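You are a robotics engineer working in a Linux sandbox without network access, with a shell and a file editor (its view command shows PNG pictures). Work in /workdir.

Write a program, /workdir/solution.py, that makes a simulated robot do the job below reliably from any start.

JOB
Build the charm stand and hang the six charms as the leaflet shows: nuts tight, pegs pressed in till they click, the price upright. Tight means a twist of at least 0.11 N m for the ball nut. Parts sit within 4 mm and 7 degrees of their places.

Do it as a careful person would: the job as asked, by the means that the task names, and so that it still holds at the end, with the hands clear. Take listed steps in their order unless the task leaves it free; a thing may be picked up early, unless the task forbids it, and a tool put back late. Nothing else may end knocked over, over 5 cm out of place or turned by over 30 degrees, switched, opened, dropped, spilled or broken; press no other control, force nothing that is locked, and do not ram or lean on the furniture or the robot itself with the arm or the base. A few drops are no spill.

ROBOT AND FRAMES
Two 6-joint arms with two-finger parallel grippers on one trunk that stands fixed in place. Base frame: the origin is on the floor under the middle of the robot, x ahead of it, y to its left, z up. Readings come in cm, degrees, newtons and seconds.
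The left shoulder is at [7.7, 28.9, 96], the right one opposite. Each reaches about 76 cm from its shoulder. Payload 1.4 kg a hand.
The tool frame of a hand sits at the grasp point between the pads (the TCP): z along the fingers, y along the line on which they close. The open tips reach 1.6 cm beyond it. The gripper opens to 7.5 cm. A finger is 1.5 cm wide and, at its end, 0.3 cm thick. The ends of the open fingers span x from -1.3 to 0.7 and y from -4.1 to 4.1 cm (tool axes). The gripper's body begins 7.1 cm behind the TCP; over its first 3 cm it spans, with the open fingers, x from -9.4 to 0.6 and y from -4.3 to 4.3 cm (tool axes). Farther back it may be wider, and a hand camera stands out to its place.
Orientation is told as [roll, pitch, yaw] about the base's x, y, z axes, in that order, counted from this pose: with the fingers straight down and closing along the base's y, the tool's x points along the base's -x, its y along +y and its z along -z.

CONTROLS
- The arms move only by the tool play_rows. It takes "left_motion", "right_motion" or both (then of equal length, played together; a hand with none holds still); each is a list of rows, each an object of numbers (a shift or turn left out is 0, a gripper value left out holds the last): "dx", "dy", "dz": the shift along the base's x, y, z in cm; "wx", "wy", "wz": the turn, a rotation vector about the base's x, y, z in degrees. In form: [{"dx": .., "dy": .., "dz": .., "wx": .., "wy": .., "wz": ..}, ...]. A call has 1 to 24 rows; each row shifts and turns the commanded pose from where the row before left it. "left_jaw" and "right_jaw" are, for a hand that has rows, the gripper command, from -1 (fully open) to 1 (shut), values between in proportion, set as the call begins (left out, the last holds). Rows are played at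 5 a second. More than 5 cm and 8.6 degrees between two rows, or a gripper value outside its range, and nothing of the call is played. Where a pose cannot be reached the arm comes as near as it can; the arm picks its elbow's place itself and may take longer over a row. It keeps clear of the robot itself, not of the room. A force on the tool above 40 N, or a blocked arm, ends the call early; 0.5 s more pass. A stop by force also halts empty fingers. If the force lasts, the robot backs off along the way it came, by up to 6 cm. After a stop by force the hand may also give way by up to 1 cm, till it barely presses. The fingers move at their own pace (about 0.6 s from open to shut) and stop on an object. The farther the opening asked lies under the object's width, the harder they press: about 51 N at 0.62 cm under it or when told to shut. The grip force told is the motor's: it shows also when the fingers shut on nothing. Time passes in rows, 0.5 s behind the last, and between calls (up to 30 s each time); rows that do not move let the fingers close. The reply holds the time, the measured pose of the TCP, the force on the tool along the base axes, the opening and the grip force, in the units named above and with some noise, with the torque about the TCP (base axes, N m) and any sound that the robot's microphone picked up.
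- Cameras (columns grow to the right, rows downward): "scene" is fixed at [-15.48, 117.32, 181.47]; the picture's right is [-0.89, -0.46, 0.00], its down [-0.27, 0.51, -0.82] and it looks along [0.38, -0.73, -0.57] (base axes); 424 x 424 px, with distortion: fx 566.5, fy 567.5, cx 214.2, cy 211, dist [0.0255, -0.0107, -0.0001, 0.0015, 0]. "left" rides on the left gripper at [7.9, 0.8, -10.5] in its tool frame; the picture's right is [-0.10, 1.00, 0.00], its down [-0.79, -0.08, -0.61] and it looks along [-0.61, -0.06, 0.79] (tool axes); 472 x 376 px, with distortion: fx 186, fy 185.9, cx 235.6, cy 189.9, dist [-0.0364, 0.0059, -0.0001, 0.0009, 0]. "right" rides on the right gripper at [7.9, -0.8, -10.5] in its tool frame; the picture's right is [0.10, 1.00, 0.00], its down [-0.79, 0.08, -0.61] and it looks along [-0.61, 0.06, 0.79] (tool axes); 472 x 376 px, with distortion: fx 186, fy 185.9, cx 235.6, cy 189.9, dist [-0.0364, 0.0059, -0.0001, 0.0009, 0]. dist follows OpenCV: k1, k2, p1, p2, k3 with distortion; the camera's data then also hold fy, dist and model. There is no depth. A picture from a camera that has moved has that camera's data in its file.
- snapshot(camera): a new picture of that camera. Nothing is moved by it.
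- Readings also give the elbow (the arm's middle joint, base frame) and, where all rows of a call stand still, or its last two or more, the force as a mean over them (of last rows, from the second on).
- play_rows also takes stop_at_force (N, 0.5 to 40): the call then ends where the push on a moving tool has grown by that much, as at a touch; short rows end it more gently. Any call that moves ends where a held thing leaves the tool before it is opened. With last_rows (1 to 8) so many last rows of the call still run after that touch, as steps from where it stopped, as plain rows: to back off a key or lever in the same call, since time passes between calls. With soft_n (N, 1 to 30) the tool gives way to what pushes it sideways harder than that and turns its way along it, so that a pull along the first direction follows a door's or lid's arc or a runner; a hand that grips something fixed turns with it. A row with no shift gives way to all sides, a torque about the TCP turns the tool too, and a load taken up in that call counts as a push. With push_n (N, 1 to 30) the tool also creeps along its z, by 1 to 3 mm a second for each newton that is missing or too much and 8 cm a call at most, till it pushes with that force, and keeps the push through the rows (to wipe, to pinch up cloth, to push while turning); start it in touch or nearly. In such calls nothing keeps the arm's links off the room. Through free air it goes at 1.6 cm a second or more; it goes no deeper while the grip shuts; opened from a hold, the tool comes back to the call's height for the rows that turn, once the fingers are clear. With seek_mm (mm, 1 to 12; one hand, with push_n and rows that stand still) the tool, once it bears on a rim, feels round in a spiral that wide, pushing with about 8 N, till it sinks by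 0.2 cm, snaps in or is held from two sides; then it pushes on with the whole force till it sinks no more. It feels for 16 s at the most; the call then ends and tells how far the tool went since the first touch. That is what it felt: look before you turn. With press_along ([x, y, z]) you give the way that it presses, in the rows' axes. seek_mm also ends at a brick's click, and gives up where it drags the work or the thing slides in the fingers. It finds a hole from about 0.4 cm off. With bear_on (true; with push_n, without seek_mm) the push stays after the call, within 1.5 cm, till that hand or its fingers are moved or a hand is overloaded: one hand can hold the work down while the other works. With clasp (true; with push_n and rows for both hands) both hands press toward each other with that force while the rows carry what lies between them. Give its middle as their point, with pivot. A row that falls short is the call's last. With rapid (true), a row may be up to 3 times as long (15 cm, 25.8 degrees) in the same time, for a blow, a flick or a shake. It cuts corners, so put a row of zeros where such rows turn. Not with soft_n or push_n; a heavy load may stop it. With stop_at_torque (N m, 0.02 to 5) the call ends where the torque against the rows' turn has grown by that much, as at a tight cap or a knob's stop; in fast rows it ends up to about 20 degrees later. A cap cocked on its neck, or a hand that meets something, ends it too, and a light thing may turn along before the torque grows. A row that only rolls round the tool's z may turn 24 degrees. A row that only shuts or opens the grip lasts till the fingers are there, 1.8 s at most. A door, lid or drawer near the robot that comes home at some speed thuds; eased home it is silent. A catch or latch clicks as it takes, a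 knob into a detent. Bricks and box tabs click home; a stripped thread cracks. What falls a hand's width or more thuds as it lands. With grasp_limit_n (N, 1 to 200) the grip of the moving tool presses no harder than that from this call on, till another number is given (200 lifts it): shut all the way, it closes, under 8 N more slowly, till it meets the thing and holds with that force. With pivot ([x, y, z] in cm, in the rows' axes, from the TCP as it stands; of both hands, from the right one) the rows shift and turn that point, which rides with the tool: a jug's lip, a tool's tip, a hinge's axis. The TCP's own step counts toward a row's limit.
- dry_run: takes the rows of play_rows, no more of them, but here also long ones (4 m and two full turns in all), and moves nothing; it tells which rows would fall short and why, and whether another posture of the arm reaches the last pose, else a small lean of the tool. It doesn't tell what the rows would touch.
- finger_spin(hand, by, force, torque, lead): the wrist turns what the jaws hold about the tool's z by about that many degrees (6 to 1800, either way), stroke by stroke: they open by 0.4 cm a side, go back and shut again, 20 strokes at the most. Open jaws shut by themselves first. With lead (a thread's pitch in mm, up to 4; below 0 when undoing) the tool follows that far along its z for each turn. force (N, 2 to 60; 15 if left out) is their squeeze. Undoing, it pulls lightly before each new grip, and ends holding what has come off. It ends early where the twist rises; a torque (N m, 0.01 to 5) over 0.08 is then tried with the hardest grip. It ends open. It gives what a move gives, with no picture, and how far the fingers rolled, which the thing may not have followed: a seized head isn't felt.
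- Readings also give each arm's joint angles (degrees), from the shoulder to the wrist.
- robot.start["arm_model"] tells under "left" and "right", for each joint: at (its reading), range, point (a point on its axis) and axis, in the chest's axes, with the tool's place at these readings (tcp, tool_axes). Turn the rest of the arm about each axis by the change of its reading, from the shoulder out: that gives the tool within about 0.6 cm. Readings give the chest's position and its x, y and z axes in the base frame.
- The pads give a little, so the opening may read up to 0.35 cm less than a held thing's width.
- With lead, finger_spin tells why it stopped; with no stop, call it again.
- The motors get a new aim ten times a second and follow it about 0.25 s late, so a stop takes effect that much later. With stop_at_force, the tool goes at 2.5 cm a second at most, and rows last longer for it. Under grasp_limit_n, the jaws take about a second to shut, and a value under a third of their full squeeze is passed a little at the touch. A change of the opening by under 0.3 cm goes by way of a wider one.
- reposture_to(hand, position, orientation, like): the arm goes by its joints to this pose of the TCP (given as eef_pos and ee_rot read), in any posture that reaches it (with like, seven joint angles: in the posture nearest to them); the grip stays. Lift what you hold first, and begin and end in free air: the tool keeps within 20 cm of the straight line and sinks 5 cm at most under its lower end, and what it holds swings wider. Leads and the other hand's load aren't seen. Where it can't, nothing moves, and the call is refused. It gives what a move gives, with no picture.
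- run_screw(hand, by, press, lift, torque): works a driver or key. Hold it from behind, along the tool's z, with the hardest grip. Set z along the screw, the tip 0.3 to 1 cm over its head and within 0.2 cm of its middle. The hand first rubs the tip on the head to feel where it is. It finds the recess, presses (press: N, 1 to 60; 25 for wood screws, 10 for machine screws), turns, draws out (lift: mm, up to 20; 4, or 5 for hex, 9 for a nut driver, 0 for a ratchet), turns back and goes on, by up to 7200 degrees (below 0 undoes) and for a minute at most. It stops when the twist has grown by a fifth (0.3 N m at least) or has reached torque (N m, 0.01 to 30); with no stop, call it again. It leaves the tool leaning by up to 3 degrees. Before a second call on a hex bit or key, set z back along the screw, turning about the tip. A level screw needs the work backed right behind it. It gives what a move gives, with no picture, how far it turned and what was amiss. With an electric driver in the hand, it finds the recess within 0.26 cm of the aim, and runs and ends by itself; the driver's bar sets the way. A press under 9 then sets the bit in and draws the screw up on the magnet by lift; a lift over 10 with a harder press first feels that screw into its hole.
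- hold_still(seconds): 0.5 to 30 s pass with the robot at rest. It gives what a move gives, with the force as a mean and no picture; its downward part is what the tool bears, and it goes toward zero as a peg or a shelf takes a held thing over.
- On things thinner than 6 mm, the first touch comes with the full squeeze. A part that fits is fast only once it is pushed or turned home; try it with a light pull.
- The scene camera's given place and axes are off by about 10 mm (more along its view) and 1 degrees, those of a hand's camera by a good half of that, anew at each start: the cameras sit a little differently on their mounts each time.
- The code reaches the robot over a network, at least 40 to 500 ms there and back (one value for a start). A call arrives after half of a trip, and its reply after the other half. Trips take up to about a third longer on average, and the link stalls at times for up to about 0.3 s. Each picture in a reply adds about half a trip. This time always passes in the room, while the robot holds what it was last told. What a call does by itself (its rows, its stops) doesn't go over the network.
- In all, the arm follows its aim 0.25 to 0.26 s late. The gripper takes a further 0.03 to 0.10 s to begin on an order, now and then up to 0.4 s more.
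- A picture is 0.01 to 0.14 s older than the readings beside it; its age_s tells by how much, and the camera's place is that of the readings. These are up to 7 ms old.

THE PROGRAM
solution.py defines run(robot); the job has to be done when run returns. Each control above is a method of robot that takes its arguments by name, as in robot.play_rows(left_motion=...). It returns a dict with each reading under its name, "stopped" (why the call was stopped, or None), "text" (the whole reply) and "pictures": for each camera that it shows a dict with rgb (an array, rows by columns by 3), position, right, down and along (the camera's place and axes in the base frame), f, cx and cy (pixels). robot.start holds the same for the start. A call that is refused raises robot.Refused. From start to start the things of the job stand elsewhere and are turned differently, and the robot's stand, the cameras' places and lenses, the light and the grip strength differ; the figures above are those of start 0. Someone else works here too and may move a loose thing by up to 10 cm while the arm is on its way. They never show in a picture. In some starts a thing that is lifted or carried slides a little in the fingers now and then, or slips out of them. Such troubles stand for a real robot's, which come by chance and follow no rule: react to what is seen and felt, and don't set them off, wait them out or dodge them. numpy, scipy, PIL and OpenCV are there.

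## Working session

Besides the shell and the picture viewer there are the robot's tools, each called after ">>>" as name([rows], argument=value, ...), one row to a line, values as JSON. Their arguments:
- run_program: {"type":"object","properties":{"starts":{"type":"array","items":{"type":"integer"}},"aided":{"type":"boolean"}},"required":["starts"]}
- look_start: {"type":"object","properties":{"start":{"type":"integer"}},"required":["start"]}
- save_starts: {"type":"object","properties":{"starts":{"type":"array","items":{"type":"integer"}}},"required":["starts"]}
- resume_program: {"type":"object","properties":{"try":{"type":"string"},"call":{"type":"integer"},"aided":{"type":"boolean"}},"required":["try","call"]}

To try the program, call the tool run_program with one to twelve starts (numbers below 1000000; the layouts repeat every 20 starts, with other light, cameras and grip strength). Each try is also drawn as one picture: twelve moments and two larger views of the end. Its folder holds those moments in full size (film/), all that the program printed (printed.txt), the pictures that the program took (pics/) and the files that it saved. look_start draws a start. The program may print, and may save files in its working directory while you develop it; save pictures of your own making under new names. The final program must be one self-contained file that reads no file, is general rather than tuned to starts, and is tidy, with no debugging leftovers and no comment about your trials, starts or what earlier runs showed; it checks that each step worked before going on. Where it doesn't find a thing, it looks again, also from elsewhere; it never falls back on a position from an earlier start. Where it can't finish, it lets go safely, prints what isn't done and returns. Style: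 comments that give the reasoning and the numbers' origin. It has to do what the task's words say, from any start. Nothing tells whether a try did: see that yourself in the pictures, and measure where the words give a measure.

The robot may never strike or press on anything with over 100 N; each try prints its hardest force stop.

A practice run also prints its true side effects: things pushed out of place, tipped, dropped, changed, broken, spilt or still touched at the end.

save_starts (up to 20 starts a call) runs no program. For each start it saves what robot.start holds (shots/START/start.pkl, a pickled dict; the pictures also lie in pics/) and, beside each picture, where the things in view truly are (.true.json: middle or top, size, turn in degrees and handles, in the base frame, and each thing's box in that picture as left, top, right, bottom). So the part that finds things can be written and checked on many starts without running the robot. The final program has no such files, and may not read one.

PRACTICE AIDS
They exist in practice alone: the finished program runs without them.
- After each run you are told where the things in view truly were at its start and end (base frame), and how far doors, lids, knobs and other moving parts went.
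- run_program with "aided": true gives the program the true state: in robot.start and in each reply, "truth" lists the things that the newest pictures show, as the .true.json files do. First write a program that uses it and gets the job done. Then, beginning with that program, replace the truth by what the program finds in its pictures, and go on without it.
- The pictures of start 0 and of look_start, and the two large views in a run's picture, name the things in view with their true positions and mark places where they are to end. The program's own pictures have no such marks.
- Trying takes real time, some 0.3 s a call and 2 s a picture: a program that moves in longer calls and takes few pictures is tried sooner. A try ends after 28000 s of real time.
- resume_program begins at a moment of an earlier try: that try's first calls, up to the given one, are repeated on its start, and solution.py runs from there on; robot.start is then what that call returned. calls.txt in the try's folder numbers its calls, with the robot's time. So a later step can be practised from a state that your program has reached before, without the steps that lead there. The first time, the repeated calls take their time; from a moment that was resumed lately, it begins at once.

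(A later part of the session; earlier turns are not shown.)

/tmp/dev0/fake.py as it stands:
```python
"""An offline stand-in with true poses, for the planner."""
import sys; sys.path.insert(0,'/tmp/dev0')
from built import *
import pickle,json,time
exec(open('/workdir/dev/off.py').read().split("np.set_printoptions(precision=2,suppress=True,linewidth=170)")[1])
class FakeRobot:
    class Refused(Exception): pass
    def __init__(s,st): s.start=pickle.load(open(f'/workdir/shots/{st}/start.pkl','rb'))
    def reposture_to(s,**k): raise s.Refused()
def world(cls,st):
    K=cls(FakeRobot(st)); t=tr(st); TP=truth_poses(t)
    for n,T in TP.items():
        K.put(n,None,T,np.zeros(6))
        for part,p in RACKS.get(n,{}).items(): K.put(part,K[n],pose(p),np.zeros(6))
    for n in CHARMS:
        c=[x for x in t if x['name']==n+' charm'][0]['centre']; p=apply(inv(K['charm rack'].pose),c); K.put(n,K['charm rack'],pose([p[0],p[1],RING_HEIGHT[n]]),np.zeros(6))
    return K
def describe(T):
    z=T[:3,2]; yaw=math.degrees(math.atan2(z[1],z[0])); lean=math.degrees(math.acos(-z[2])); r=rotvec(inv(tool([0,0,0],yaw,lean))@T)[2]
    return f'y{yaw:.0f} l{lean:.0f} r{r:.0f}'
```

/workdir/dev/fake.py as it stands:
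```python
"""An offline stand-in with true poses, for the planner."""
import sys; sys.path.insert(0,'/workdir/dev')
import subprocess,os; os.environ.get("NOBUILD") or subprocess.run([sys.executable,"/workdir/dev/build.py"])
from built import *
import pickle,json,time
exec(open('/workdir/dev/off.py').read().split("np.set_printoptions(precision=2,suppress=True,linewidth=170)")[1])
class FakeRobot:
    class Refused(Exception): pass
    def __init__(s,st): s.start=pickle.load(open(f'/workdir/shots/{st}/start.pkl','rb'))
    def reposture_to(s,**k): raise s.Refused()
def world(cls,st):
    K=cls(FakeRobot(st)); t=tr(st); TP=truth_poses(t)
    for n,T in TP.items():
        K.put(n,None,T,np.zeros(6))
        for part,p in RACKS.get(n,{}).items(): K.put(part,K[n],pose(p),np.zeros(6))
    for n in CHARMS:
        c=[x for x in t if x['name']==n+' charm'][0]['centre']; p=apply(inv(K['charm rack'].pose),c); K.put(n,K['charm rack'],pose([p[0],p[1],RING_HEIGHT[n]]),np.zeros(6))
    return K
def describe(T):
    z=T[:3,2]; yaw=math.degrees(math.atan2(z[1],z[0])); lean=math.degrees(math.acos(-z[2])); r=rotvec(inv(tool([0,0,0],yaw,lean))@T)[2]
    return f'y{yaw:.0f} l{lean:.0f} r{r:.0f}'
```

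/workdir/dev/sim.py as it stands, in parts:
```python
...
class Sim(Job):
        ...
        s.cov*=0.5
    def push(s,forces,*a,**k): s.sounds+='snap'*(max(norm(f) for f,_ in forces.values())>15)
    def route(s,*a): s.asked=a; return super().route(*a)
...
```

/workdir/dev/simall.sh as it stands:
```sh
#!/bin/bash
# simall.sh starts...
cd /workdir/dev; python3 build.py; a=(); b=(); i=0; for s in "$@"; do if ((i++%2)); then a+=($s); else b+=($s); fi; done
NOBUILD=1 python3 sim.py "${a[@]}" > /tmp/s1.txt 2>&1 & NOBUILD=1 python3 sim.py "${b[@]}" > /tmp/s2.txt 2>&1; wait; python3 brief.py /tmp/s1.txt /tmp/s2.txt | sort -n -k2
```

```bash
cd /workdir; cat src/65_looking.py src/45_finding.py src/80_nuts.py
```

```text
# ---------------------------------------------------------------- looking round

# Where the hands look from, as TCP, heading and lean: first from over the table's near
# edge, then to the sides and down behind the racks.
VIEWS = [("left", (30, 22, 104), -10, 25), ("right", (30, -22, 104), 5, 25),
         ("right", (32, -33, 104), -25, 18), ("left", (37, 30, 102), 5, 14),
         ("right", (36, -14, 100), 5, 16), ("left", (52, 24, 103), -5, 30), ("left", (36, 8, 102), -35, 16),
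         ("right", (48, -28, 102), 0, 25), ("left", (60, 30, 100), -15, 35)]


class Looking(Grips):
    """Finds the kit and keeps up with it."""

    def __init__(self, robot):
        super().__init__(robot)
        self.seated = set()

    def accord(self, thing):
        """How well the last picture bore out a thing and what it carries; 1 if it showed too little.

        Long edges still agree when a thing has slid along them, so the worse direction counts."""
        family = self.family(thing)
        tally = sum(part.tally for part in family)
        return min((hits / seen for seen, hits in tally.T if seen >= 6 * len(family) ** 0.5), default=1.0)

    def hits(self, things):
        return sum(thing.tally[1].sum() for thing in things)

    def strayed(self, pic, thing):
        """The new pose of a loose thing that the picture shows elsewhere, or None."""
        family, (x, y) = self.family(thing), thing.pose[:2, 3]
        nut = kind_of(thing.name) == "nut"
        places = table_grid(0.6 if nut else 1.0, (x - 12, x + 12), (y - 12, y + 12))
        places = places[self.clearance(places + Z, [thing]) > 1.0]
        headings = [0] if nut else heading(thing.pose) + np.arange(-18, 19, 6)
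        T, rating = self.search(pic, [thing] + [part for part in family if part is not thing], places, headings)
        log("   strayed?", thing.name, self.accord(thing), rating, T is not None and gap(T, thing.pose))  #D
        if rating > (0.65 if nut else 0.45) and gap(T, thing.pose)[0] > 0.7:
            return flat(*T[:2, 3], heading(T))
        return None

    def follow(self, pic, wary=False):
        """Corrects the estimate by a picture. Where that fits badly, bolder explanations are tried."""
        things, before = list(self.things.values()), self.state()

        def try_out(change, about):
            nonlocal before
            after, hits = self.state(), self.hits(about)
            self.restore(before)
            change()
            changed = self.state()
            self.fit(pic, things)
            if self.hits(about) > 1.1 * hits + 6:
                log("   BETTER", about[0].name if about is not things else "refit", hits, self.hits(about), about[0].pose[:2, 3])  #D
                before = changed
            else:
                self.restore(after)

        self.fit(pic, things)
        if self.hits(things) < 0.5 * sum(thing.seen for thing in things):
            try_out(lambda: self.doubt(self.tools[pic.hand], 5 * SLACK), things)
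        for thing in [t for t in things if t.parent is None and self.accord(t) < (0.7 if wary else 0.4)]:
            T = self.strayed(pic, thing)
            if T is not None:
                try_out(lambda: self.put(thing.name, None, T, ON_TABLE), self.family(thing))

    def look(self, hand, wanted=(), wary=False):
        """Takes a picture, searches it for the wanted things and corrects the estimate by it."""
        pic = self.picture(hand)
        if hand not in self.seated and self.width[hand] > 7 and self.seat(pic):
            self.seated.add(hand)
        loose = [self[name] for name in LOOSE if name in self.things]
        if loose and self.uncertainty(loose[0], self.eyes[hand])[3:].max() > 2:
            self.aim(pic, list(self.things.values()))
        for name in wanted:
            self.discover(pic, name)
        # Pictures from nearly the same place share their errors, so some doubt has to come back.
        for thing in self.things.values():
            self.cov[thing.rows, thing.rows] += self.surprise(thing) * 0.03 ** 2
        dump(self, pic)  #D
        self.follow(pic, wary)
        show(self, pic)  #D
        return pic

    def glance(self, *hands):
        """Looks with these hands, or both; each thing's tally is then that of all the pictures."""
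        tallies = []
        for hand in hands or HANDS:
            self.look(hand)
            tallies.append([thing.tally for thing in self.things.values()])
        for thing, tally in zip(self.things.values(), np.sum(tallies, 0)):
            thing.tally = tally

    def doubt_after(self, hand, T, thing, other, points):
        """How unsure the thing's points would be against other after a look with the tool at T."""
        joints, pic = self.joints[hand], self.pictures[hand]
        things = [t for t in self.things.values() if t.under(self.root(thing)) or t.under(self.root(other))]
        joints.read(self.aim_at(hand, T))
        marks = self.marks(pic, things)
        cov = self.cov.copy()
        cov[self.tools[hand].rows, self.tools[hand].rows] += np.diag(SLACK ** 2)
        if len(marks):
            _, _, depth, _, J = self.linearise(pic, things, marks)
            owner = marks[:, 12].astype(int)
            weight = 1 / ((0.3 ** 2 + (0.02 * pic.f[0] / depth) ** 2) * (1 + np.bincount(owner)[owner] / 30))
            cov = np.linalg.solve(np.eye(len(cov)) + cov @ (J.T * weight) @ J, cov)
        joints.read(self.q[hand])
        J = np.vstack([(carry(pose(-np.asarray(point))) @ self.relative(other, thing))[:3] for point in points])
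        return math.sqrt(np.trace(J @ cov @ J.T) / len(points))

    def watch(self, hand, thing, other, points):
        """Takes a hand to where its camera tells most about the thing's points against other."""
        spots = apply(thing.pose, points)
        poses = []
        for yaw, lean, distance, aside, below in self.random.uniform([-80, 0, 14, -0.7, 0.1], [80, 75, 45, 0.7, 0.7], (1500, 5)):
            # The gripper fills the other half of the picture.
            eye = tool((0, 0, 0), yaw, lean) @ self.mounts[hand]
            eye[:3, 3] = spots.mean(0) - distance * eye[:3, :3] @ unit([aside, -below, 1])
            poses.append(eye @ inv(self.mounts[hand]))
        poses = np.array(poses)
        postures = self.aim_at(hand, poses)
        obstacles = self.obstacles([hand])
        free = (T for T, q in zip(poses, postures) if leeway(q) > 6 and obstacles.room(self.arm(hand, q, OPEN), 4) > 3.5)
        ranked = sorted(itertools.islice(free, 40), key=lambda T: self.doubt_after(hand, T, thing, other, points))
        for T in ranked[:3]:
            try:
                return self.travel(hand, T, OPEN)
            except NoWay:
                pass

    def survey(self):
        """Looks from one place after another until each loose thing has been found and seen again."""
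        proof = dict.fromkeys(LOOSE, 0)
        self.glide({hand: [self.aim_at(hand, tool(*view))] for hand, *view in VIEWS[:2]})
        for i, (hand, *view) in enumerate(VIEWS * 2):
            if i > 1:
                self.travel(hand, tool(*view))
            pic = self.look(hand, [name for name in LOOSE if name not in self.things])
            for name in [name for name in LOOSE if name in self.things and self[name].seen > 8]:
                proof[name] += 1 if self[name].agreement > 0.5 else -1 if self[name].agreement < 0.25 else 0
                if proof[name] < 1 and self[name].agreement < 0.25:
                    self.forget(name)
                    proof[name] = 0
            if "charm rack" in self.things:
                self.sort_charms(pic)
            if i > 2 and min(proof.values()) > 1:
                break
        log("survey", i, proof)  #D
        missing = [name for name in LOOSE if name not in self.things]
        if missing:
            raise Failed("not found: " + ", ".join(missing))
        self.take_stock()

    def take_stock(self):
        """Enters what isn't kit: the room, which the kit is roughly square to, and the leaflet behind the plinth."""
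        room = flat(0, 0, 45 * round(np.median([heading(self[name].pose) for name in LOOSE[1:5]]) / 45), 0)
        rack = self["charm rack"]
        self.furnish(room, min(WALL, apply(inv(room) @ rack.pose, rack.shape.corners)[:, 1].min() - 4))
        plinth = self["plinth"].pose
        if plinth[:3, 0] @ plinth[:3, 3] < 0:
            plinth = plinth @ pose(R=rot(180 * Z))
        # The leaflet leans back from 6 cm or more behind the plinth's middle.
        self.fixed.append((bare_box((0, -17, 0), (3, 17, 25)), plinth @ pose(6.5 * X, rot(15 * Y))))
        self.spots = apply(self["rail"].pose, np.outer(np.arange(-14, 15, 4), Y))
# ---------------------------------------------------------------- finding things

LOOSE = ("plinth", "kit rack", "peg rack", "rail", "charm rack", "nut 0", "nut 1")
IN_RACK = np.array([0.03, 0.03, 0.02, 0.4, 0.4, 0.7])


def table_grid(step, x=(14, 80), y=(-72, 48)):
    return np.stack(np.meshgrid(np.arange(*x, step), np.arange(*y, step), [TABLE]), -1).reshape(-1, 3)


class Kit(Scene):
    """The scene, with ways to find the kit in it and to keep up with it."""

    def __init__(self, mounts):
        super().__init__(mounts)
        self.slot_colours = np.zeros((6, 6))

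    def clearance(self, points, but=(), things=None):
        """About how far points are from the nearest known thing."""
        least = np.full(len(points), np.inf)
        for thing in things or self.things.values():
            if not any(thing.under(other) for other in but):
                local = apply(inv(thing.pose), points)
                for planes, *_ in thing.shape.solids:
                    least = np.minimum(least, (local @ planes[:, :3].T + planes[:, 3]).max(1))
        return least

    def colour_at(self, pic, points, material):
        return pic.lookup(apply(inv(self.eyes[pic.hand].pose), points)[None], material)[0]

    def charm_colours(self, pic, rack):
        """How much of each charm's colour shows over each slot of the rack at that pose."""
        spots = np.array([[(x - 0.2, y + dy, z) for dy in (-0.8, -0.4, 0, 0.4, 0.8) for z in (2.2, 2.6, 3.0)]
                          for x, y in CHARM_SLOTS]).reshape(-1, 3)
        return np.array([self.colour_at(pic, apply(rack, spots), M[name]).reshape(6, -1).mean(1) for name in CHARMS])

    def sort_charms(self, pic):
        rack = self["charm rack"]
        self.slot_colours += self.charm_colours(pic, rack.pose)
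        for name, slot in zip(CHARMS, linear_sum_assignment(-self.slot_colours)[1]):
            place = pose([*CHARM_SLOTS[slot], RING_HEIGHT[name]])
            if name not in self.things or gap(self[name].local, place)[0] > 2:
                self.put(name, rack, place, IN_RACK * [4, 3, 2, 3, 5, 3])

    def darkness(self, pic, thing, T):
        """How much darker the thing's openings are than the wood round them, were it at T."""
        S = thing.shape.sharp[thing.shape.sharp[:, 14] > 0]
        Q = apply(inv(self.eyes[pic.hand].pose) @ T, np.stack([S[:, :3] - 0.3 * S[:, 9:12], S[:, :3] + 0.5 * S[:, 9:12]]))
        uv = pic.project(Q)
        light = sample(pic.tint, uv)[..., 2]
        return float((np.clip(light[1] - light[0], -0.4, 0.4) * pic.within(Q, uv).all(0) * S[:, 12]).sum())

    def discover(self, pic, name):
        """Looks all over the table for a thing that isn't known yet."""
        nut = name.startswith("nut")
        thing = Frame(name, self.shapes["nut" if nut else name])
        held = [Frame(part, self.shapes[part.split()[0]], thing, pose(p)) for part, p in RACKS.get(name, {}).items()]
        places = table_grid(0.6 if nut else 1.0)
        material = int(thing.shape.sharp[0, 13])
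        coloured = np.max([self.colour_at(pic, places + [dx, 0, 1.5], material) for dx in (0, 3 * (name in RACKS))], 0)
        places = places[coloured > 0.25]
        places = places[self.clearance(places + Z) > 1.0]
        if not len(places):
            return False
        # The kit faces the robot, more or less; only the plinth is alike enough to lie either way round.
        T, rating = self.search(pic, [thing] + held, places, [0] if nut else np.arange(-75, 76, 6))
        log("   search", name, round(rating, 2), T is not None and T[:2, 3])  #D
        if rating < (0.6 if nut else 0.4):
            return False
        if name == "kit rack":
            board = apply(T, [(7.5, y, z) for y in np.arange(-5, 6) for z in (3.2, 6.2)])
            if self.colour_at(pic, board, M["teal"]).mean() < 0.4:
                return False
        if name == "charm rack" and (self.charm_colours(pic, T).max(1) > 0.1).sum() < 3:
            return False
        thing = self.put(name, None, flat(*T[:2, 3], heading(T)), ON_TABLE * [3, 3, 0, 0, 0, 0 if nut else 2])
        for part in held:
            self.put(part.name, thing, part.local, IN_RACK * ([6, 1, 1, 0, 1, 1] if name == "peg rack" else 1))
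        return True


# ---------------------------------------------------------------- the nuts
# The studs are too far off for the fingers to point down at them, so finger_spin is of no use.
# The hand lies nearly level instead and swings round the stud like a spanner.

NUT_MIDDLE, NUT_WIDTH = 1.1 * Z, 2.6
PITCH, THREAD = 0.1, 0.62  # an M6 thread, and how far the nut goes on it
TIGHT = 0.16               # N m, safely over the 0.11 that is asked for


class Nuts(Fitting):
    """Starts the nuts on their studs and screws them down."""

    def catch_thread(self, name, seat, error):
        """Dips the nut onto the stud. If the thread has caught, the post follows a light pull."""
        self.bear_down(name, seat, error)
        low, before = self.review(name, seat), self[name].pose[2, 3]
        self.dip(name, seat, -0.7)
        self.jostle(self["rail"], 0.4)
        self.glance()
        rise = self[name].pose[2, 3] - before
        log("  pulled", low.ravel(), self.offsets(name, seat).ravel(), rise, truth("post"))  #D
        return (self.offsets(name, seat) - low)[:, 2] < rise / 2, low

    def start_nut(self, name, seat):
        hold = self.fetch(name, seat, lift=THREAD)
        self.hover(name, seat)
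        self.enter(name, seat, self.catch_thread)
        self.dip(name, seat, 0.8)
        self.let_go(name, seat, hold, short=THREAD)

    def spanner(self, name, yaw):
        return tool(apply(self[name].pose, NUT_MIDDLE), yaw, 83) @ pose((-0.05, 0, -0.3))

    def sweep(self, name):
        """The hand and the two headings of the widest swing round a nut, up to 90 degrees."""
        others, best = self.obstacles(HANDS), (0, None, [])
        for hand in HANDS:
            run = []
            for yaw in range(-150, 131, 5):
                q = self.aim_at(hand, self.spanner(name, yaw))
                run = run + [yaw] if leeway(q) > 12 and others.room(self.arm(hand, q, OPEN)[:3], 2) > 1.5 else []
                best = max(best, (len(run), hand, run), key=lambda found: found[0])
        count, hand, run = best
        if count < 5:
            raise Failed("out of reach")
        spare = max(run[-1] - run[0] - 90, 0) / 2
        return hand, run[-1] - spare, run[0] + spare

    def swing(self, hand, name, yaws, heights):
        """Commands that take the hand round the nut through these headings, at these heights over its grip."""
        poses = [shifted(self.spanner(name, yaw), height * Z) for yaw, height in np.broadcast(yaws, heights)]
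        return self.lead(hand, self.straight(hand, poses), 4.4)[0]

    def steady(self, hand, name):
        """The stand would turn with a tight nut, so this hand holds the other post if it can reach that."""
        post = max(POSTS, key=lambda post: gap(self[post].pose, self[name].pose)[0])
        for hold in self.holds(post, self[post].pose, 0 * Z, hands=[hand])[:1]:
            self.grab(post, hold, 12)
            self.busy.add(hand)
            return hold
        self.park(hand)
        return None

    def tighten(self, name):
        """Turns the nut clockwise until it is down and the twist has stopped the hand twice."""
        hand, first, last = self.sweep(name)
        nut, home = self[name], self.homes[name]
        steadying = self.steady(OTHER[hand], name)
        self.travel(hand, shifted(self.spanner(name, first), 2.5 * Z), NUT_WIDTH + GAP)
        self.exits[hand] = 2.5 * Z
        stops, misses, idle, sure = 0, 0, 0, False
        for stroke in range(45):
            if not sure or stroke % 3 == 0:
                self.look(hand)
            if gap(self.tools[hand].pose, self.spanner(name, first))[0] > 0.25:
                self.settle(hand, self.spanner(name, first), 0.25, 2)
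            # So light a grip slips before the thread can strip, but only well over the twist that is needed.
            self.jaws(hand, 0, grasp_limit_n=16 + 2 * min(idle, 3))
            turn, stopped, height = 0.0, False, nut.local[2, 3] - home[2, 3]
            if abs(self.width[hand] - NUT_WIDTH) < 0.35:
                before = self.tools[hand].pose
                stopped = self.play({hand: self.swing(hand, name, np.linspace(first, last, 10)[1:], 0)}, 1, stop_at_torque=TIGHT)
                turn = -rotvec(self.tools[hand].pose @ inv(before))[2]
            else:
                misses += 1
            log("STROKE", name, stroke, turn, stopped, self.width[hand], height, [(t[2], t[3]) for t in truth("nut")], truth("plinth"))  #D
            nut.local = shifted(home, max(height - PITCH * turn / 360, 0) * Z)
            stops += stopped and height < 0.15
            idle += height < 0.02 and turn > 0
            sure = turn > 0 and height > 0.08 and NUT_WIDTH - self.width[hand] < 0.25
            if stops > 1 or idle > 5 or misses > 5:
                break
            # The fingers open while the hand rests for three rows, and then go back over the rail.
            back = self.swing(hand, name, np.linspace(first - turn, first, 9)[[0, *range(9), 8]], [0.3, *[1.0] * 9, 0])
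            self.play({hand: [self.q[hand] + self.lag[hand].mean(0)] * 3 + back}, 2, {hand: NUT_WIDTH + GAP})
            self.jostle(nut, 0.15 if sure else 0.3)
            self.doubt(nut, [0, 0, 0.015, 0, 0, 0])
        self.leave(hand, 2.5 * Z)
        if steadying:
            self.leave(steadying.hand, steadying.approach)
        self.look(hand)
        if stops < 2 and idle < 6:
            raise Failed("it doesn't get tight")
        self.put(name, self["rail"], home, SEATED * [1, 1, 1, 0, 0, 0])
```

```bash
cd /workdir/dev; (V=1 LAST="peg 2" timeout 500 python3 sim.py 0 > /tmp/s1.txt 2>&1; grep -v '^ *$' /tmp/s1.txt | tail -40 | cut -c1-220)
```

```text
PECK peg 0 7 [False] [-0.02  0.21  0.  ] [-0.14  0.25  0.03] []
    line [ 0.    0.02 -0.04] [0.49]
    line [-0.01 -0.14  0.07] [0.59]
    line [0.   0.03 0.06] [0.48]
    line [0.02 0.2  0.06] [0.36]
    line [0.   0.03 0.05] [0.48]
  lined [-1.01  0.15  0.12] [0.25 0.19 0.07] elbow 87.46
    line [0.   0.03 0.05] [0.88]
    line [0.   0.03 0.05] [1.33]
    line [ 0.    0.03 -0.02] [0.18]
  touched [0.13 0.05 0.04]
  pressed 7 [0.13 0.05 0.04]
PECK peg 0 8 [False] [-0.03  0.04  0.06] [0.13 0.05 0.04] []
Traceback (most recent call last):
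  File "/workdir/dev/sim.py", line 67, in <module>
    try: step(*args); break
         ~~~~^^^^^^^
  File "/workdir/dev/built.py", line 2511, in press_peg
    seat, name, hand = self.next_hole()
                       ~~~~~~~~~~~~~~^^
  File "/workdir/dev/sim.py", line 50, in next_hole
    r=super().next_hole(); s.notes.append(f'hole {2.5-r[0].local[1,3]/4.6+1:.0f} {r[1]} plan {s.peg_plan(r[0],r[2])[0]:.1f}'); return r
  File "/workdir/dev/built.py", line 2500, in next_hole
    plans = [(sorted(self.peg_plan(seat, hand) for hand in HANDS), seat) for seat in seats[:1] + seats[1:][-1:]]
              ~~~~~~^^^^^^^^^^^^^^^^^^^^^^^^^^^^^^^^^^^^^^^^^^^^^
  File "/workdir/dev/built.py", line 2500, in <genexpr>
    plans = [(sorted(self.peg_plan(seat, hand) for hand in HANDS), seat) for seat in seats[:1] + seats[1:][-1:]]
                     ~~~~~~~~~~~~~^^^^^^^^^^^^
  File "/workdir/dev/built.py", line 2486, in peg_plan
    spare = [name for name in spare if self.holder(name)] or sorted(spare, key=lambda name: -SIDE[hand] * self[name].pose[1, 3])
                                       ~~~~~~~~~~~^^^^^^
  File "/workdir/dev/built.py", line 1865, in holder
    return next((hand for hand in HANDS if self[name].parent is self.tools[hand]), None)
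  File "/workdir/dev/built.py", line 1865, in <genexpr>
    return next((hand for hand in HANDS if self[name].parent is self.tools[hand]), None)
                                           ~~~~^^^^^^
  File "/workdir/dev/built.py", line 690, in __getitem__
    return self.things[name]
           ~~~~~~~~~~~^^^^^^
KeyError: 'peg 0'
```

```bash
cd /workdir; sed -i "s/for f,_ in forces.values())>15)/for f,_ in forces.values())>6)/" dev/sim.py; (nohup dev/simall.sh 0 2 3 4 6 7 8 9 10 11 12 13 14 15 16 17 18 19 > /tmp/simall.txt 2>&1 &); cat src/50_arms.py src/55_routes.py
```

```text
# ---------------------------------------------------------------- moving the arms
# The joints are springs with friction. So all rows are worked out as joint angles: each
# joint is told to go past its aim by as much as it will trail, and a force is asked for by
# winding up each joint by its share.

STIFFNESS = np.array([80.0, 80, 80, 10, 10, 10])  # N m per radian, from the sag under known loads
JERK = np.array([0.07, 0.15, 0.22, 0.3, 0.25, 0.18])  # the scatter of where they stop, as they stick and slip
# A motor runs ahead of its joint by a share of its windup. The first joint, which carries no
# weight, also gives at first and stays behind within its gears' play. (By the same calibration.)
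FLEX = np.array([0.04, 0.06, 0.035, 0.05, 0.06, 0.08])
GIVE, PLAY = np.array([0.2, 0, 0, 0, 0, 0]), np.array([0.09, 0, 0, 0, 0, 0])
OPEN = 7.5


class Failed(Exception):
    """A step can't go on as it was planned."""


class NoWay(Failed):
    """A move wasn't begun."""


def trailing(hand, q):
    """How far the joints stay behind their command; friction grows with the weight that they carry."""
    elbow, wrist, cross = np.linalg.norm((chain(hand, q)[1][2:5] - arm_base(hand))[:, :2], axis=1) - 2
    return np.array([0.5, 0.38 + 0.012 * elbow + 0.021 * wrist, 1.0, 0.65 + 0.054 * abs(cross - wrist), 0.7, 0.65])


def windup(links, force, at):
    """The joint angles that make the tool press with a force (N) at a point."""
    _, points, axes = links
    return np.degrees(np.cross(axes, at - points) @ force / 100 / STIFFNESS)


def surest_step(J, error, q):
    """The joints' step that undoes the error best, given that each joint that moves at all adds its scatter."""
    best = np.inf, None
    jerk = JERK / [1, 1, max(math.sin(math.radians(q[2] - BEND)), 0.3), 1, 1, 1]  # a nearly straight elbow is erratic
    for moving in itertools.product((0, 1), repeat=6):
        A = J * moving
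        step = np.linalg.solve(A.T @ A + 1e-3 * np.eye(6), -A.T @ error)
        best = min(best, (norm(error + A @ step) ** 2 + norm(A * jerk) ** 2, step), key=lambda pair: pair[0])
    return best[1]


def tool_reading(reply, hand):
    R = Rotation.from_euler("xyz", reply[hand + "_ee_rot"], degrees=True).as_matrix()
    return pose(reply[hand + "_eef_pos"], R @ DOWN)


def camera_reading(picture):
    axes = np.column_stack([picture["right"], picture["down"], picture["along"]])
    return pose(picture["position"], Rotation.from_matrix(axes).as_matrix())


class Arms(Kit):
    """The robot, with the estimate kept up to date by every reply."""

    def __init__(self, robot):
        start = robot.start
        self.mounts = {hand: inv(tool_reading(start, hand)) @ camera_reading(start["pictures"][hand]) for hand in HANDS}
        super().__init__(self.mounts)
        self.robot = robot
        self.motors, self.q, self.width, self.command = {}, {}, {}, {}
        self.opening = dict.fromkeys(HANDS, OPEN)
        self.lag = {hand: np.zeros((2, 6)) for hand in HANDS}  # what trailing() misses, going down and going up
        self.sounds = ""
        self.pictures = {}
        self.take(start)
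        for hand in HANDS:
            self.resync(hand)

    def note(self, hand, T):
        self.motors[hand] = posture(hand, T)
        wound = self.command.setdefault(hand, self.motors[hand]) - self.motors[hand]
        gears = self.motors[hand] - FLEX * np.clip(wound, -15, 15) - GIVE * np.clip(wound, -0.8, 0.8)
        self.q[hand] = np.clip(self.q.get(hand, gears), gears - PLAY, gears + PLAY)
        self.read(hand, self.q[hand], self.width[hand])

    def take(self, reply):
        for hand in HANDS:
            self.width[hand] = reply[hand + "_gripper_width"]
            self.note(hand, tool_reading(reply, hand))
        self.sounds += "".join(line for line in reply["text"].splitlines() if line.startswith("heard"))

    def resync(self, hand):
        """Rows are steps from a command that isn't told, so this sets it to where the arm is."""
        self.command[hand] = self.motors[hand]
        T = chain(hand, self.motors[hand])[0]
        angles = Rotation.from_matrix(T[:3, :3] @ DOWN).as_euler("xyz", degrees=True)
        try:
            self.take(self.robot.reposture_to(hand=hand, position=T[:3, 3].tolist(), orientation=angles.tolist()))
        except self.robot.Refused:
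            pass

    def play(self, commands, still=2, openings=None, insist=False, **options):
        """Plays a list of commanded postures for each hand, one to a row, and then rows that stand still.

        Returns whether stop_at_torque ended it."""
        rows = {hand: [] for hand in commands}
        for hand, path in commands.items():
            for q in path:
                A, B = chain(hand, self.command[hand])[0], chain(hand, q)[0]
                step = np.concatenate([B[:3, 3] - A[:3, 3], rotvec(B[:3, :3] @ A[:3, :3].T)])
                parts = int(max(norm(step[:3]) / 4.9, norm(step[3:]) / 8.5)) + 1  # the most that a row may take
                rows[hand] += [dict(zip(("dx", "dy", "dz", "wx", "wy", "wz"), (step / parts).tolist()))] * parts
                self.command[hand] = q
        count = max(map(len, rows.values())) + still
        for hand in rows:
            rows[hand] += [{"dx": 0.0}] * (count - len(rows[hand]))
        for hand, opening in (openings or {}).items():
            self.opening[hand] = opening
            options[hand + "_jaw"] = float(np.clip(1 - 2 * opening / OPEN, -1, 1))
        for first in range(0, count, 24):
            reply = self.robot.play_rows(**{hand + "_motion": rows[hand][first:first + 24] for hand in rows}, **options)
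            self.take(reply)
            stopped = reply["stopped"] or ""
            short = max(map(float, re.findall(r"short by ([0-9.]+) cm", reply["text"])), default=None)
            if stopped or short is not None:
                for hand in rows:
                    self.resync(hand)
                if "torque grew" in stopped:
                    return True
                # Friction at full stretch, or a push that was asked for, also counts as a block.
                harmless = not stopped or "blocked" in stopped or insist and "its limit" in stopped
                if not (harmless and (insist or count < 5) or not stopped and short < 1 and first + 24 >= count):
                    raise Failed(stopped or "the arm falls short")
        return False

    def jaws(self, hand, opening, **options):
        self.play({hand: []}, 2, {hand: min(opening, OPEN)}, **options)

    def ease(self, *hands):
        """Takes the windup out of the joints, so that nothing jumps when the fingers let go."""
        self.play({hand: [self.q[hand] + self.lag[hand].mean(0)] for hand in hands}, 0)

    def push(self, forces, postures=None, rows=4, still=2):
        """Presses with each hand's (force, point), from the postures or else from where the arms stand."""
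        commands = {}
        for hand, (force, at) in forces.items():
            q = (postures or self.q)[hand]
            extra = windup(self.joints[hand].links(q), force, at)
            extra += np.clip(extra, -1, 1) * trailing(hand, q) + self.lag[hand].mean(0)
            commands[hand] = [self.command[hand] + (q + extra - self.command[hand]) * (i + 1) / rows for i in range(rows)]
        self.play(commands, still, insist=True)

    def aim_at(self, hand, T):
        """The readings at which the tool is truly at T, or at each of many poses."""
        return self.joints[hand].readings(T @ inv(self.tools[hand].local))

    def bearing(self, hand, q):
        """The windup that carries the hand's load."""
        total = np.zeros(6)
        for thing in self.things.values():
            if thing.under(self.tools[hand]):
                links = self.joints[hand].links(q)
                middle = apply(links[0] @ inv(self.tools[hand].pose) @ thing.pose, thing.shape.solids[0][1])
                total += windup(links, WEIGHT.get(kind_of(thing.name), 0) * Z, middle)
        return total

    def lead(self, hand, way, pace):
        """Commands that take the arm through the postures of way, at up to pace cm a row."""
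        way = np.array([self.q[hand], *way])
        lengths = []
        for a, b in zip(way, way[1:]):
            moves = np.array([jacobian(hand, q) @ (b - a) for q in (a, (a + b) / 2, b)])
            lengths.append(max(np.linalg.norm(moves[:, :3], axis=1).max(), np.linalg.norm(moves[:, 3:], axis=1).max() / 1.6))
        along = np.concatenate([[0], np.cumsum(lengths)])
        # The rows grow and shrink by 1 cm at a time, or the soft wrist would swing.
        for n in itertools.count(1):
            strides = np.minimum(np.minimum(np.arange(n), np.arange(n)[::-1]) + min(pace, 1.4) / 2, pace)
            if strides.sum() >= along[-1] - 0.3:
                break
        stops = np.cumsum(strides) * along[-1] / strides.sum()
        path = np.column_stack([np.interp(stops, along, column) for column in way.T])
        commands, turn, side = [], way[0].copy(), np.zeros(6)
        for q in path:
            moving = np.abs(q - turn) > 0.12
            side[moving], turn[moving] = np.sign(q - turn)[moving], q[moving]
            lag = np.select([side < 0, side > 0], self.lag[hand], self.lag[hand].mean(0))
            commands.append(q + side * trailing(hand, q) + lag + self.bearing(hand, q))
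        return commands, side

    def learn(self, hand, aim, side, rate):
        """Takes note of what the joints missed their aim by. Near full stretch that says nothing."""
        if self.q[hand][2] > JOINT_MIN[2] + 15:
            miss = np.clip(aim - self.q[hand], -0.6, 0.6) * np.array([side < 0, side > 0])
            self.lag[hand] = np.clip(self.lag[hand] + rate * miss, -0.45, 0.45)

    def glide(self, ways, pace=3.8, free=True, still=2, **options):
        """Moves each hand along its list of postures. In free air, what it then misses by is learnt."""
        before = dict(self.q)
        leads = {hand: self.lead(hand, way, pace) for hand, way in ways.items()}
        self.play({hand: commands for hand, (commands, _) in leads.items()}, still, **options)
        for hand, (_, side) in leads.items():
            trace(self, hand, ways[hand][-1], len(leads[hand][0]))  #D
            if free and still:
                self.learn(hand, ways[hand][-1], side * (np.abs(self.q[hand] - before[hand]) > 1), 0.12)

    def inch(self, hand, step, brace=0.0):
        """Turns some joints by a little. The others rest midway in their friction, or that share of it to one side."""
        q, side = self.q[hand], np.sign(step)
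        lag = np.select([side < 0, side > 0], self.lag[hand], self.lag[hand].mean(0))
        edge = q + lag + self.bearing(hand, q) + np.where(side, side, brace) * trailing(hand, q)
        self.play({hand: [edge + side * np.maximum(side * (self.command[hand] - edge), 0) + step]}, 1)
        trace(self, hand, q + step, 0)  #D
        if not np.any(brace):
            self.learn(hand, q + step, side, 0.3)

    def straight(self, hand, poses, within=1.0):
        """Postures along the straight lines through the poses, or within that of them at the end of the arm's reach."""
        way, A, q = [], self.tools[hand].pose, self.q[hand]
        for B in poses:
            distance, angle = gap(A, B)
            n = max(1, math.ceil(distance / 2), math.ceil(angle / 6))
            for T in [between(A, B, (i + 1) / n) for i in range(n)]:
                way.append(np.clip(self.aim_at(hand, T), np.minimum(JOINT_MIN - 1, q), np.maximum(JOINT_MAX + 1, q)))
                if gap(self.joints[hand].links(way[-1])[0], T)[0] > within:
                    raise NoWay("out of reach")
            A = B
        return way

    def move(self, hand, *poses, pace=1.2, within=1.0, **options):
        self.glide({hand: self.straight(hand, poses, within)}, pace, **options)

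    def withdraw(self, hand, shift, pace=1.2):
        """Shifts a hand as nearly by that much as it can."""
        self.move(hand, shifted(self.tools[hand].pose, shift), pace=pace, within=np.inf, insist=True)

    def wiggle(self, hand):
        """Swings the arm slowly to either side, by enough to rub a part that bears on a rim some 3 mm along it."""
        slack = trailing(hand, self.q[hand])[0]
        swings = [*np.multiply((0.5, 0.75, 1, 1, -0.3, -0.55, -0.8, -1, -1), slack + 0.8), slack, slack, 0]
        self.play({hand: [self.command[hand] + swing * np.eye(6)[0] for swing in swings]}, 1, insist=True)

    def picture(self, hand):
        data = self.robot.snapshot(camera=hand)["pictures"][hand]
        # The camera's place is a newer and finer reading than the last reply's.
        self.note(hand, camera_reading(data) @ inv(self.mounts[hand]))
        pic = self.pictures[hand] = Picture(data, hand)
        self.balance(pic)
        return pic
# ---------------------------------------------------------------- keeping clear


PARKED = {"left": ((28, 35, 104), -25, 28), "right": ((28, -35, 104), 25, 28)}  # TCP, heading and lean
WALL = -51.0  # the nearest that the wall may be


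class Obstacles:
    """Bodies, as (shape, pose) pairs, that stand still while others move among them."""

    def __init__(self, bodies):
        self.points = np.vstack([apply(T, shape.skin) for shape, T in bodies])
        planes = [solid[0] @ inv(T) for shape, T in bodies for solid in shape.solids]
        self.firsts = np.cumsum([0] + [len(p) for p in planes[:-1]])
        self.planes = np.vstack(planes)

    def room(self, bodies, enough=1.0):
        """The least distance to other bodies, up to enough."""
        corners = np.vstack([apply(T, shape.corners) for shape, T in bodies])
        outside = self.planes[:, :3] @ corners.T + self.planes[:, 3:]
        least = min(enough, np.maximum.reduceat(outside, self.firsts).min())
        if least <= 0:
            return least
        points = self.points[((self.points > corners.min(0) - least) & (self.points < corners.max(0) + least)).all(1)]
        for shape, T in bodies if len(points) else ():
            local = apply(inv(T), points)
            for planes, middle, radius, _ in shape.solids:
                near = local[np.einsum("ij,ij->i", local - middle, local - middle) < (radius + least) ** 2]
                if len(near):
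                    least = min(least, (planes[:, :3] @ near.T + planes[:, 3:]).max(0).min())
        return least


def bare_box(lo, hi):
    """A solid so large that only its faces matter."""
    return Shape().solid(cuboid(lo, hi), spacing=500)


class Routes(Arms):
    """Moves that keep clear of the things, of the room and of the other arm."""

    def __init__(self, robot):
        super().__init__(robot)
        self.forearm = Shape().solid(cuboid((-3, -3.2, -3.5), (FORE, 3.2, 5)), spacing=2.5)
        self.wrist = Shape().solid(cuboid((-3.3, -3.3, -10), (9, 3.3, 3.3)), spacing=2.0)
        self.busy = set()  # the empty hands that have to stay where they are
        self.exits = {}    # for a hand that is close in among things, the shift that gets it out
        # The platform that the arms stand on and the mast on it, as dry_run tells them.
        self.fixed = [(bare_box((-40, -50, 0), (17, 50, 88)), np.eye(4)), (bare_box((-20, -8, 0), (-3, 8, 200)), np.eye(4))]
        self.furnish(np.eye(4), WALL)

    def furnish(self, room, wall):
        """Enters the table, and the wall at its right end, in the room's frame."""
        self.fixed[2:] = [(bare_box((20, -150, 0), (150, 150, TABLE)), room), (bare_box((-50, -150, 0), (150, wall, 200)), room)]

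    def gripper(self, hand, T, width):
        fingers = [(finger.shape, T @ pose(s * width / 2 * Y)) for s, finger in zip((1, -1), self.fingers[hand])]
        return [(self.tools[hand].shape, T)] + fingers

    def arm(self, hand, q, width):
        """The bodies from the forearm to the fingers at the readings q."""
        T, points, axes = self.joints[hand].links(q)
        along, up = unit(points[3] - points[2]), unit(points[3] - points[4])
        return [(self.forearm, pose(points[2], np.column_stack([along, axes[2], np.cross(along, axes[2])]))),
                (self.wrist, pose(points[3], np.column_stack([np.cross(axes[2], up), axes[2], up]))),
                *self.gripper(hand, T @ self.tools[hand].local, width)]

    def load(self, hand):
        return [thing for thing in self.things.values() if thing.under(self.tools[hand])]

    def obstacles(self, hands, but=()):
        """Everything but these hands, what they carry and the things but."""
        moving = [self.tools[hand] for hand in hands] + list(but)
        bodies = [(thing.shape, thing.pose) for thing in self.things.values() if not any(map(thing.under, moving))]
        for hand in set(HANDS) - set(hands):
            bodies += self.arm(hand, self.q[hand], self.width[hand])
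        return Obstacles(self.fixed + bodies)

    def route(self, hand, goal, width):
        """A free way to a posture. The arm strays from the start, so it should get clear of things quickly."""
        for steepness, scatter in ((0.25, 0), (0.15, 20), (0.06, 30)):
            way = self.shortest(hand, goal, width, steepness, scatter)
            if way:
                log("  lenient route", steepness) if scatter else None  #D
                return way
        raise NoWay("no free way")

    def shortest(self, hand, goal, width, steepness, scatter):
        """The shortest way over places above and behind the two ends and scattered round them, or None."""
        obstacles = self.obstacles([hand])
        other = Obstacles(self.arm(OTHER[hand], self.q[OTHER[hand]], self.width[OTHER[hand]]))
        load = [(thing.shape, inv(self.tools[hand].pose) @ thing.pose) for thing in self.load(hand)]

        def room(q, enough):
            """The room to the things and to the other arm."""
            bodies = self.arm(hand, q, width)
            carried = [(shape, bodies[2][1] @ T) for shape, T in load]
            return np.array([obstacles.room(bodies + carried, enough), other.room(bodies, enough + 1.5)])

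        def length(a, b):
            """About how far the fastest part of the hand goes."""
            move = jacobian(hand, (a + b) / 2) @ (b - a)
            return norm(move[:3]) + 0.25 * norm(move[3:]) + 0.1 * norm(b - a) + 1e-3

        def free(a, b):
            # The arm strays by up to a cm on the way, and the robot holds back a row that comes
            # near its other arm. Next to the ends, less room than that calls for has to do.
            total, done = length(a, b), 0.0
            first, last = room(a, 2.0), room(b, 2.0)
            while done < total:
                needed = np.minimum(first + steepness * done, last + steepness * (total - done)) - 0.3
                spare = (room(a + (b - a) * done / total, 6.0) - np.clip(needed, np.minimum(first, last) / 2 - 0.05, [2.0, 3.2])).min()
                if spare < 0:
                    return False
                done += max(spare, 1.0)
            return True

        nodes = [self.q[hand], goal]
        if free(*nodes):
            return [goal]
        for q in nodes[:2] + [(nodes[0] + goal) / 2]:
            T = self.arm(hand, q, width)[2][1]
            home = unit((arm_base(hand) - T[:3, 3]) * [1, 1, 0])
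            for shift in [back + up * Z for back in (0 * Z, -4 * T[:3, 2], -10 * T[:3, 2], 9 * home, 18 * home) for up in (0, 4, 9, 17)][1:]:
                nodes.append(self.aim_at(hand, shifted(T, shift)))
            nodes += [q + step for step in self.random.normal(size=(scatter, 6)) * [8, 8, 12, 15, 12, 20] - [0, 8, 0, 0, 0, 0]]
        nodes += list(self.random.uniform([-10, -20, 70, 0, 60, -90], [40, 30, 120, 70, 120, 90], (12, 6)))
        least = np.min([[1.0, 2.0], room(nodes[0], 2.0), room(goal, 2.0)], 0)
        nodes = nodes[:2] + [q for q in nodes[2:] if leeway(q) > 0 and (room(q, 2.0) > least).all()]
        costs = np.zeros((len(nodes), len(nodes)))
        for i, j in itertools.combinations(range(len(nodes)), 2):
            costs[i, j] = costs[j, i] = length(nodes[i], nodes[j]) + 3
        checked = set()
        for _ in range(250):
            towards = dijkstra(costs, indices=1, return_predecessors=True)[1]
            if towards[0] < 0:
                break
            way = [0]
            while way[-1] != 1:
                way.append(towards[way[-1]])
            for i, j in zip(way, way[1:]):
                if (i, j) not in checked and not free(nodes[i], nodes[j]):
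                    costs[i, j] = costs[j, i] = 0
                    break
                checked.add((i, j))
            else:
                return [nodes[i] for i in way[1:]]
        return None

    def park(self, hand):
        if gap(self.tools[hand].pose, tool(*PARKED[hand]))[0] > 4:
            self.glide({hand: self.route(hand, self.aim_at(hand, tool(*PARKED[hand])), self.width[hand])})

    def travel(self, hand, T, opening=None):
        """Takes a hand to T through free air; an empty hand that is in the way makes room."""
        goal, other = self.aim_at(hand, T), OTHER[hand]
        if leeway(goal) < 0:
            raise NoWay("out of reach")
        if not self.load(other) and other not in self.busy:
            idle = Obstacles(self.arm(other, self.q[other], OPEN))
            if any(idle.room(self.arm(hand, goal + share * (self.q[hand] - goal), OPEN), 5) < 5 for share in np.arange(0, 0.9, 0.2)):
                self.park(other)
        # The fingers open on the way only if they have room for it from the start.
        opening = opening and min(opening, OPEN)
        early = opening and (opening < self.width[hand] or self.obstacles([hand]).room(self.arm(hand, self.q[hand], opening), 2) > 1.5)
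        way = self.route(hand, goal, max(self.width[hand], opening if early else 0))
        self.exits.pop(hand, None)
        self.glide({hand: way}, openings={hand: opening} if early else None)
        if gap(self.tools[hand].pose, T)[0] > 1.5:
            self.resync(hand)
            self.glide({hand: [goal]}, 1.2)
        if opening and not early:
            self.jaws(hand, opening)
```

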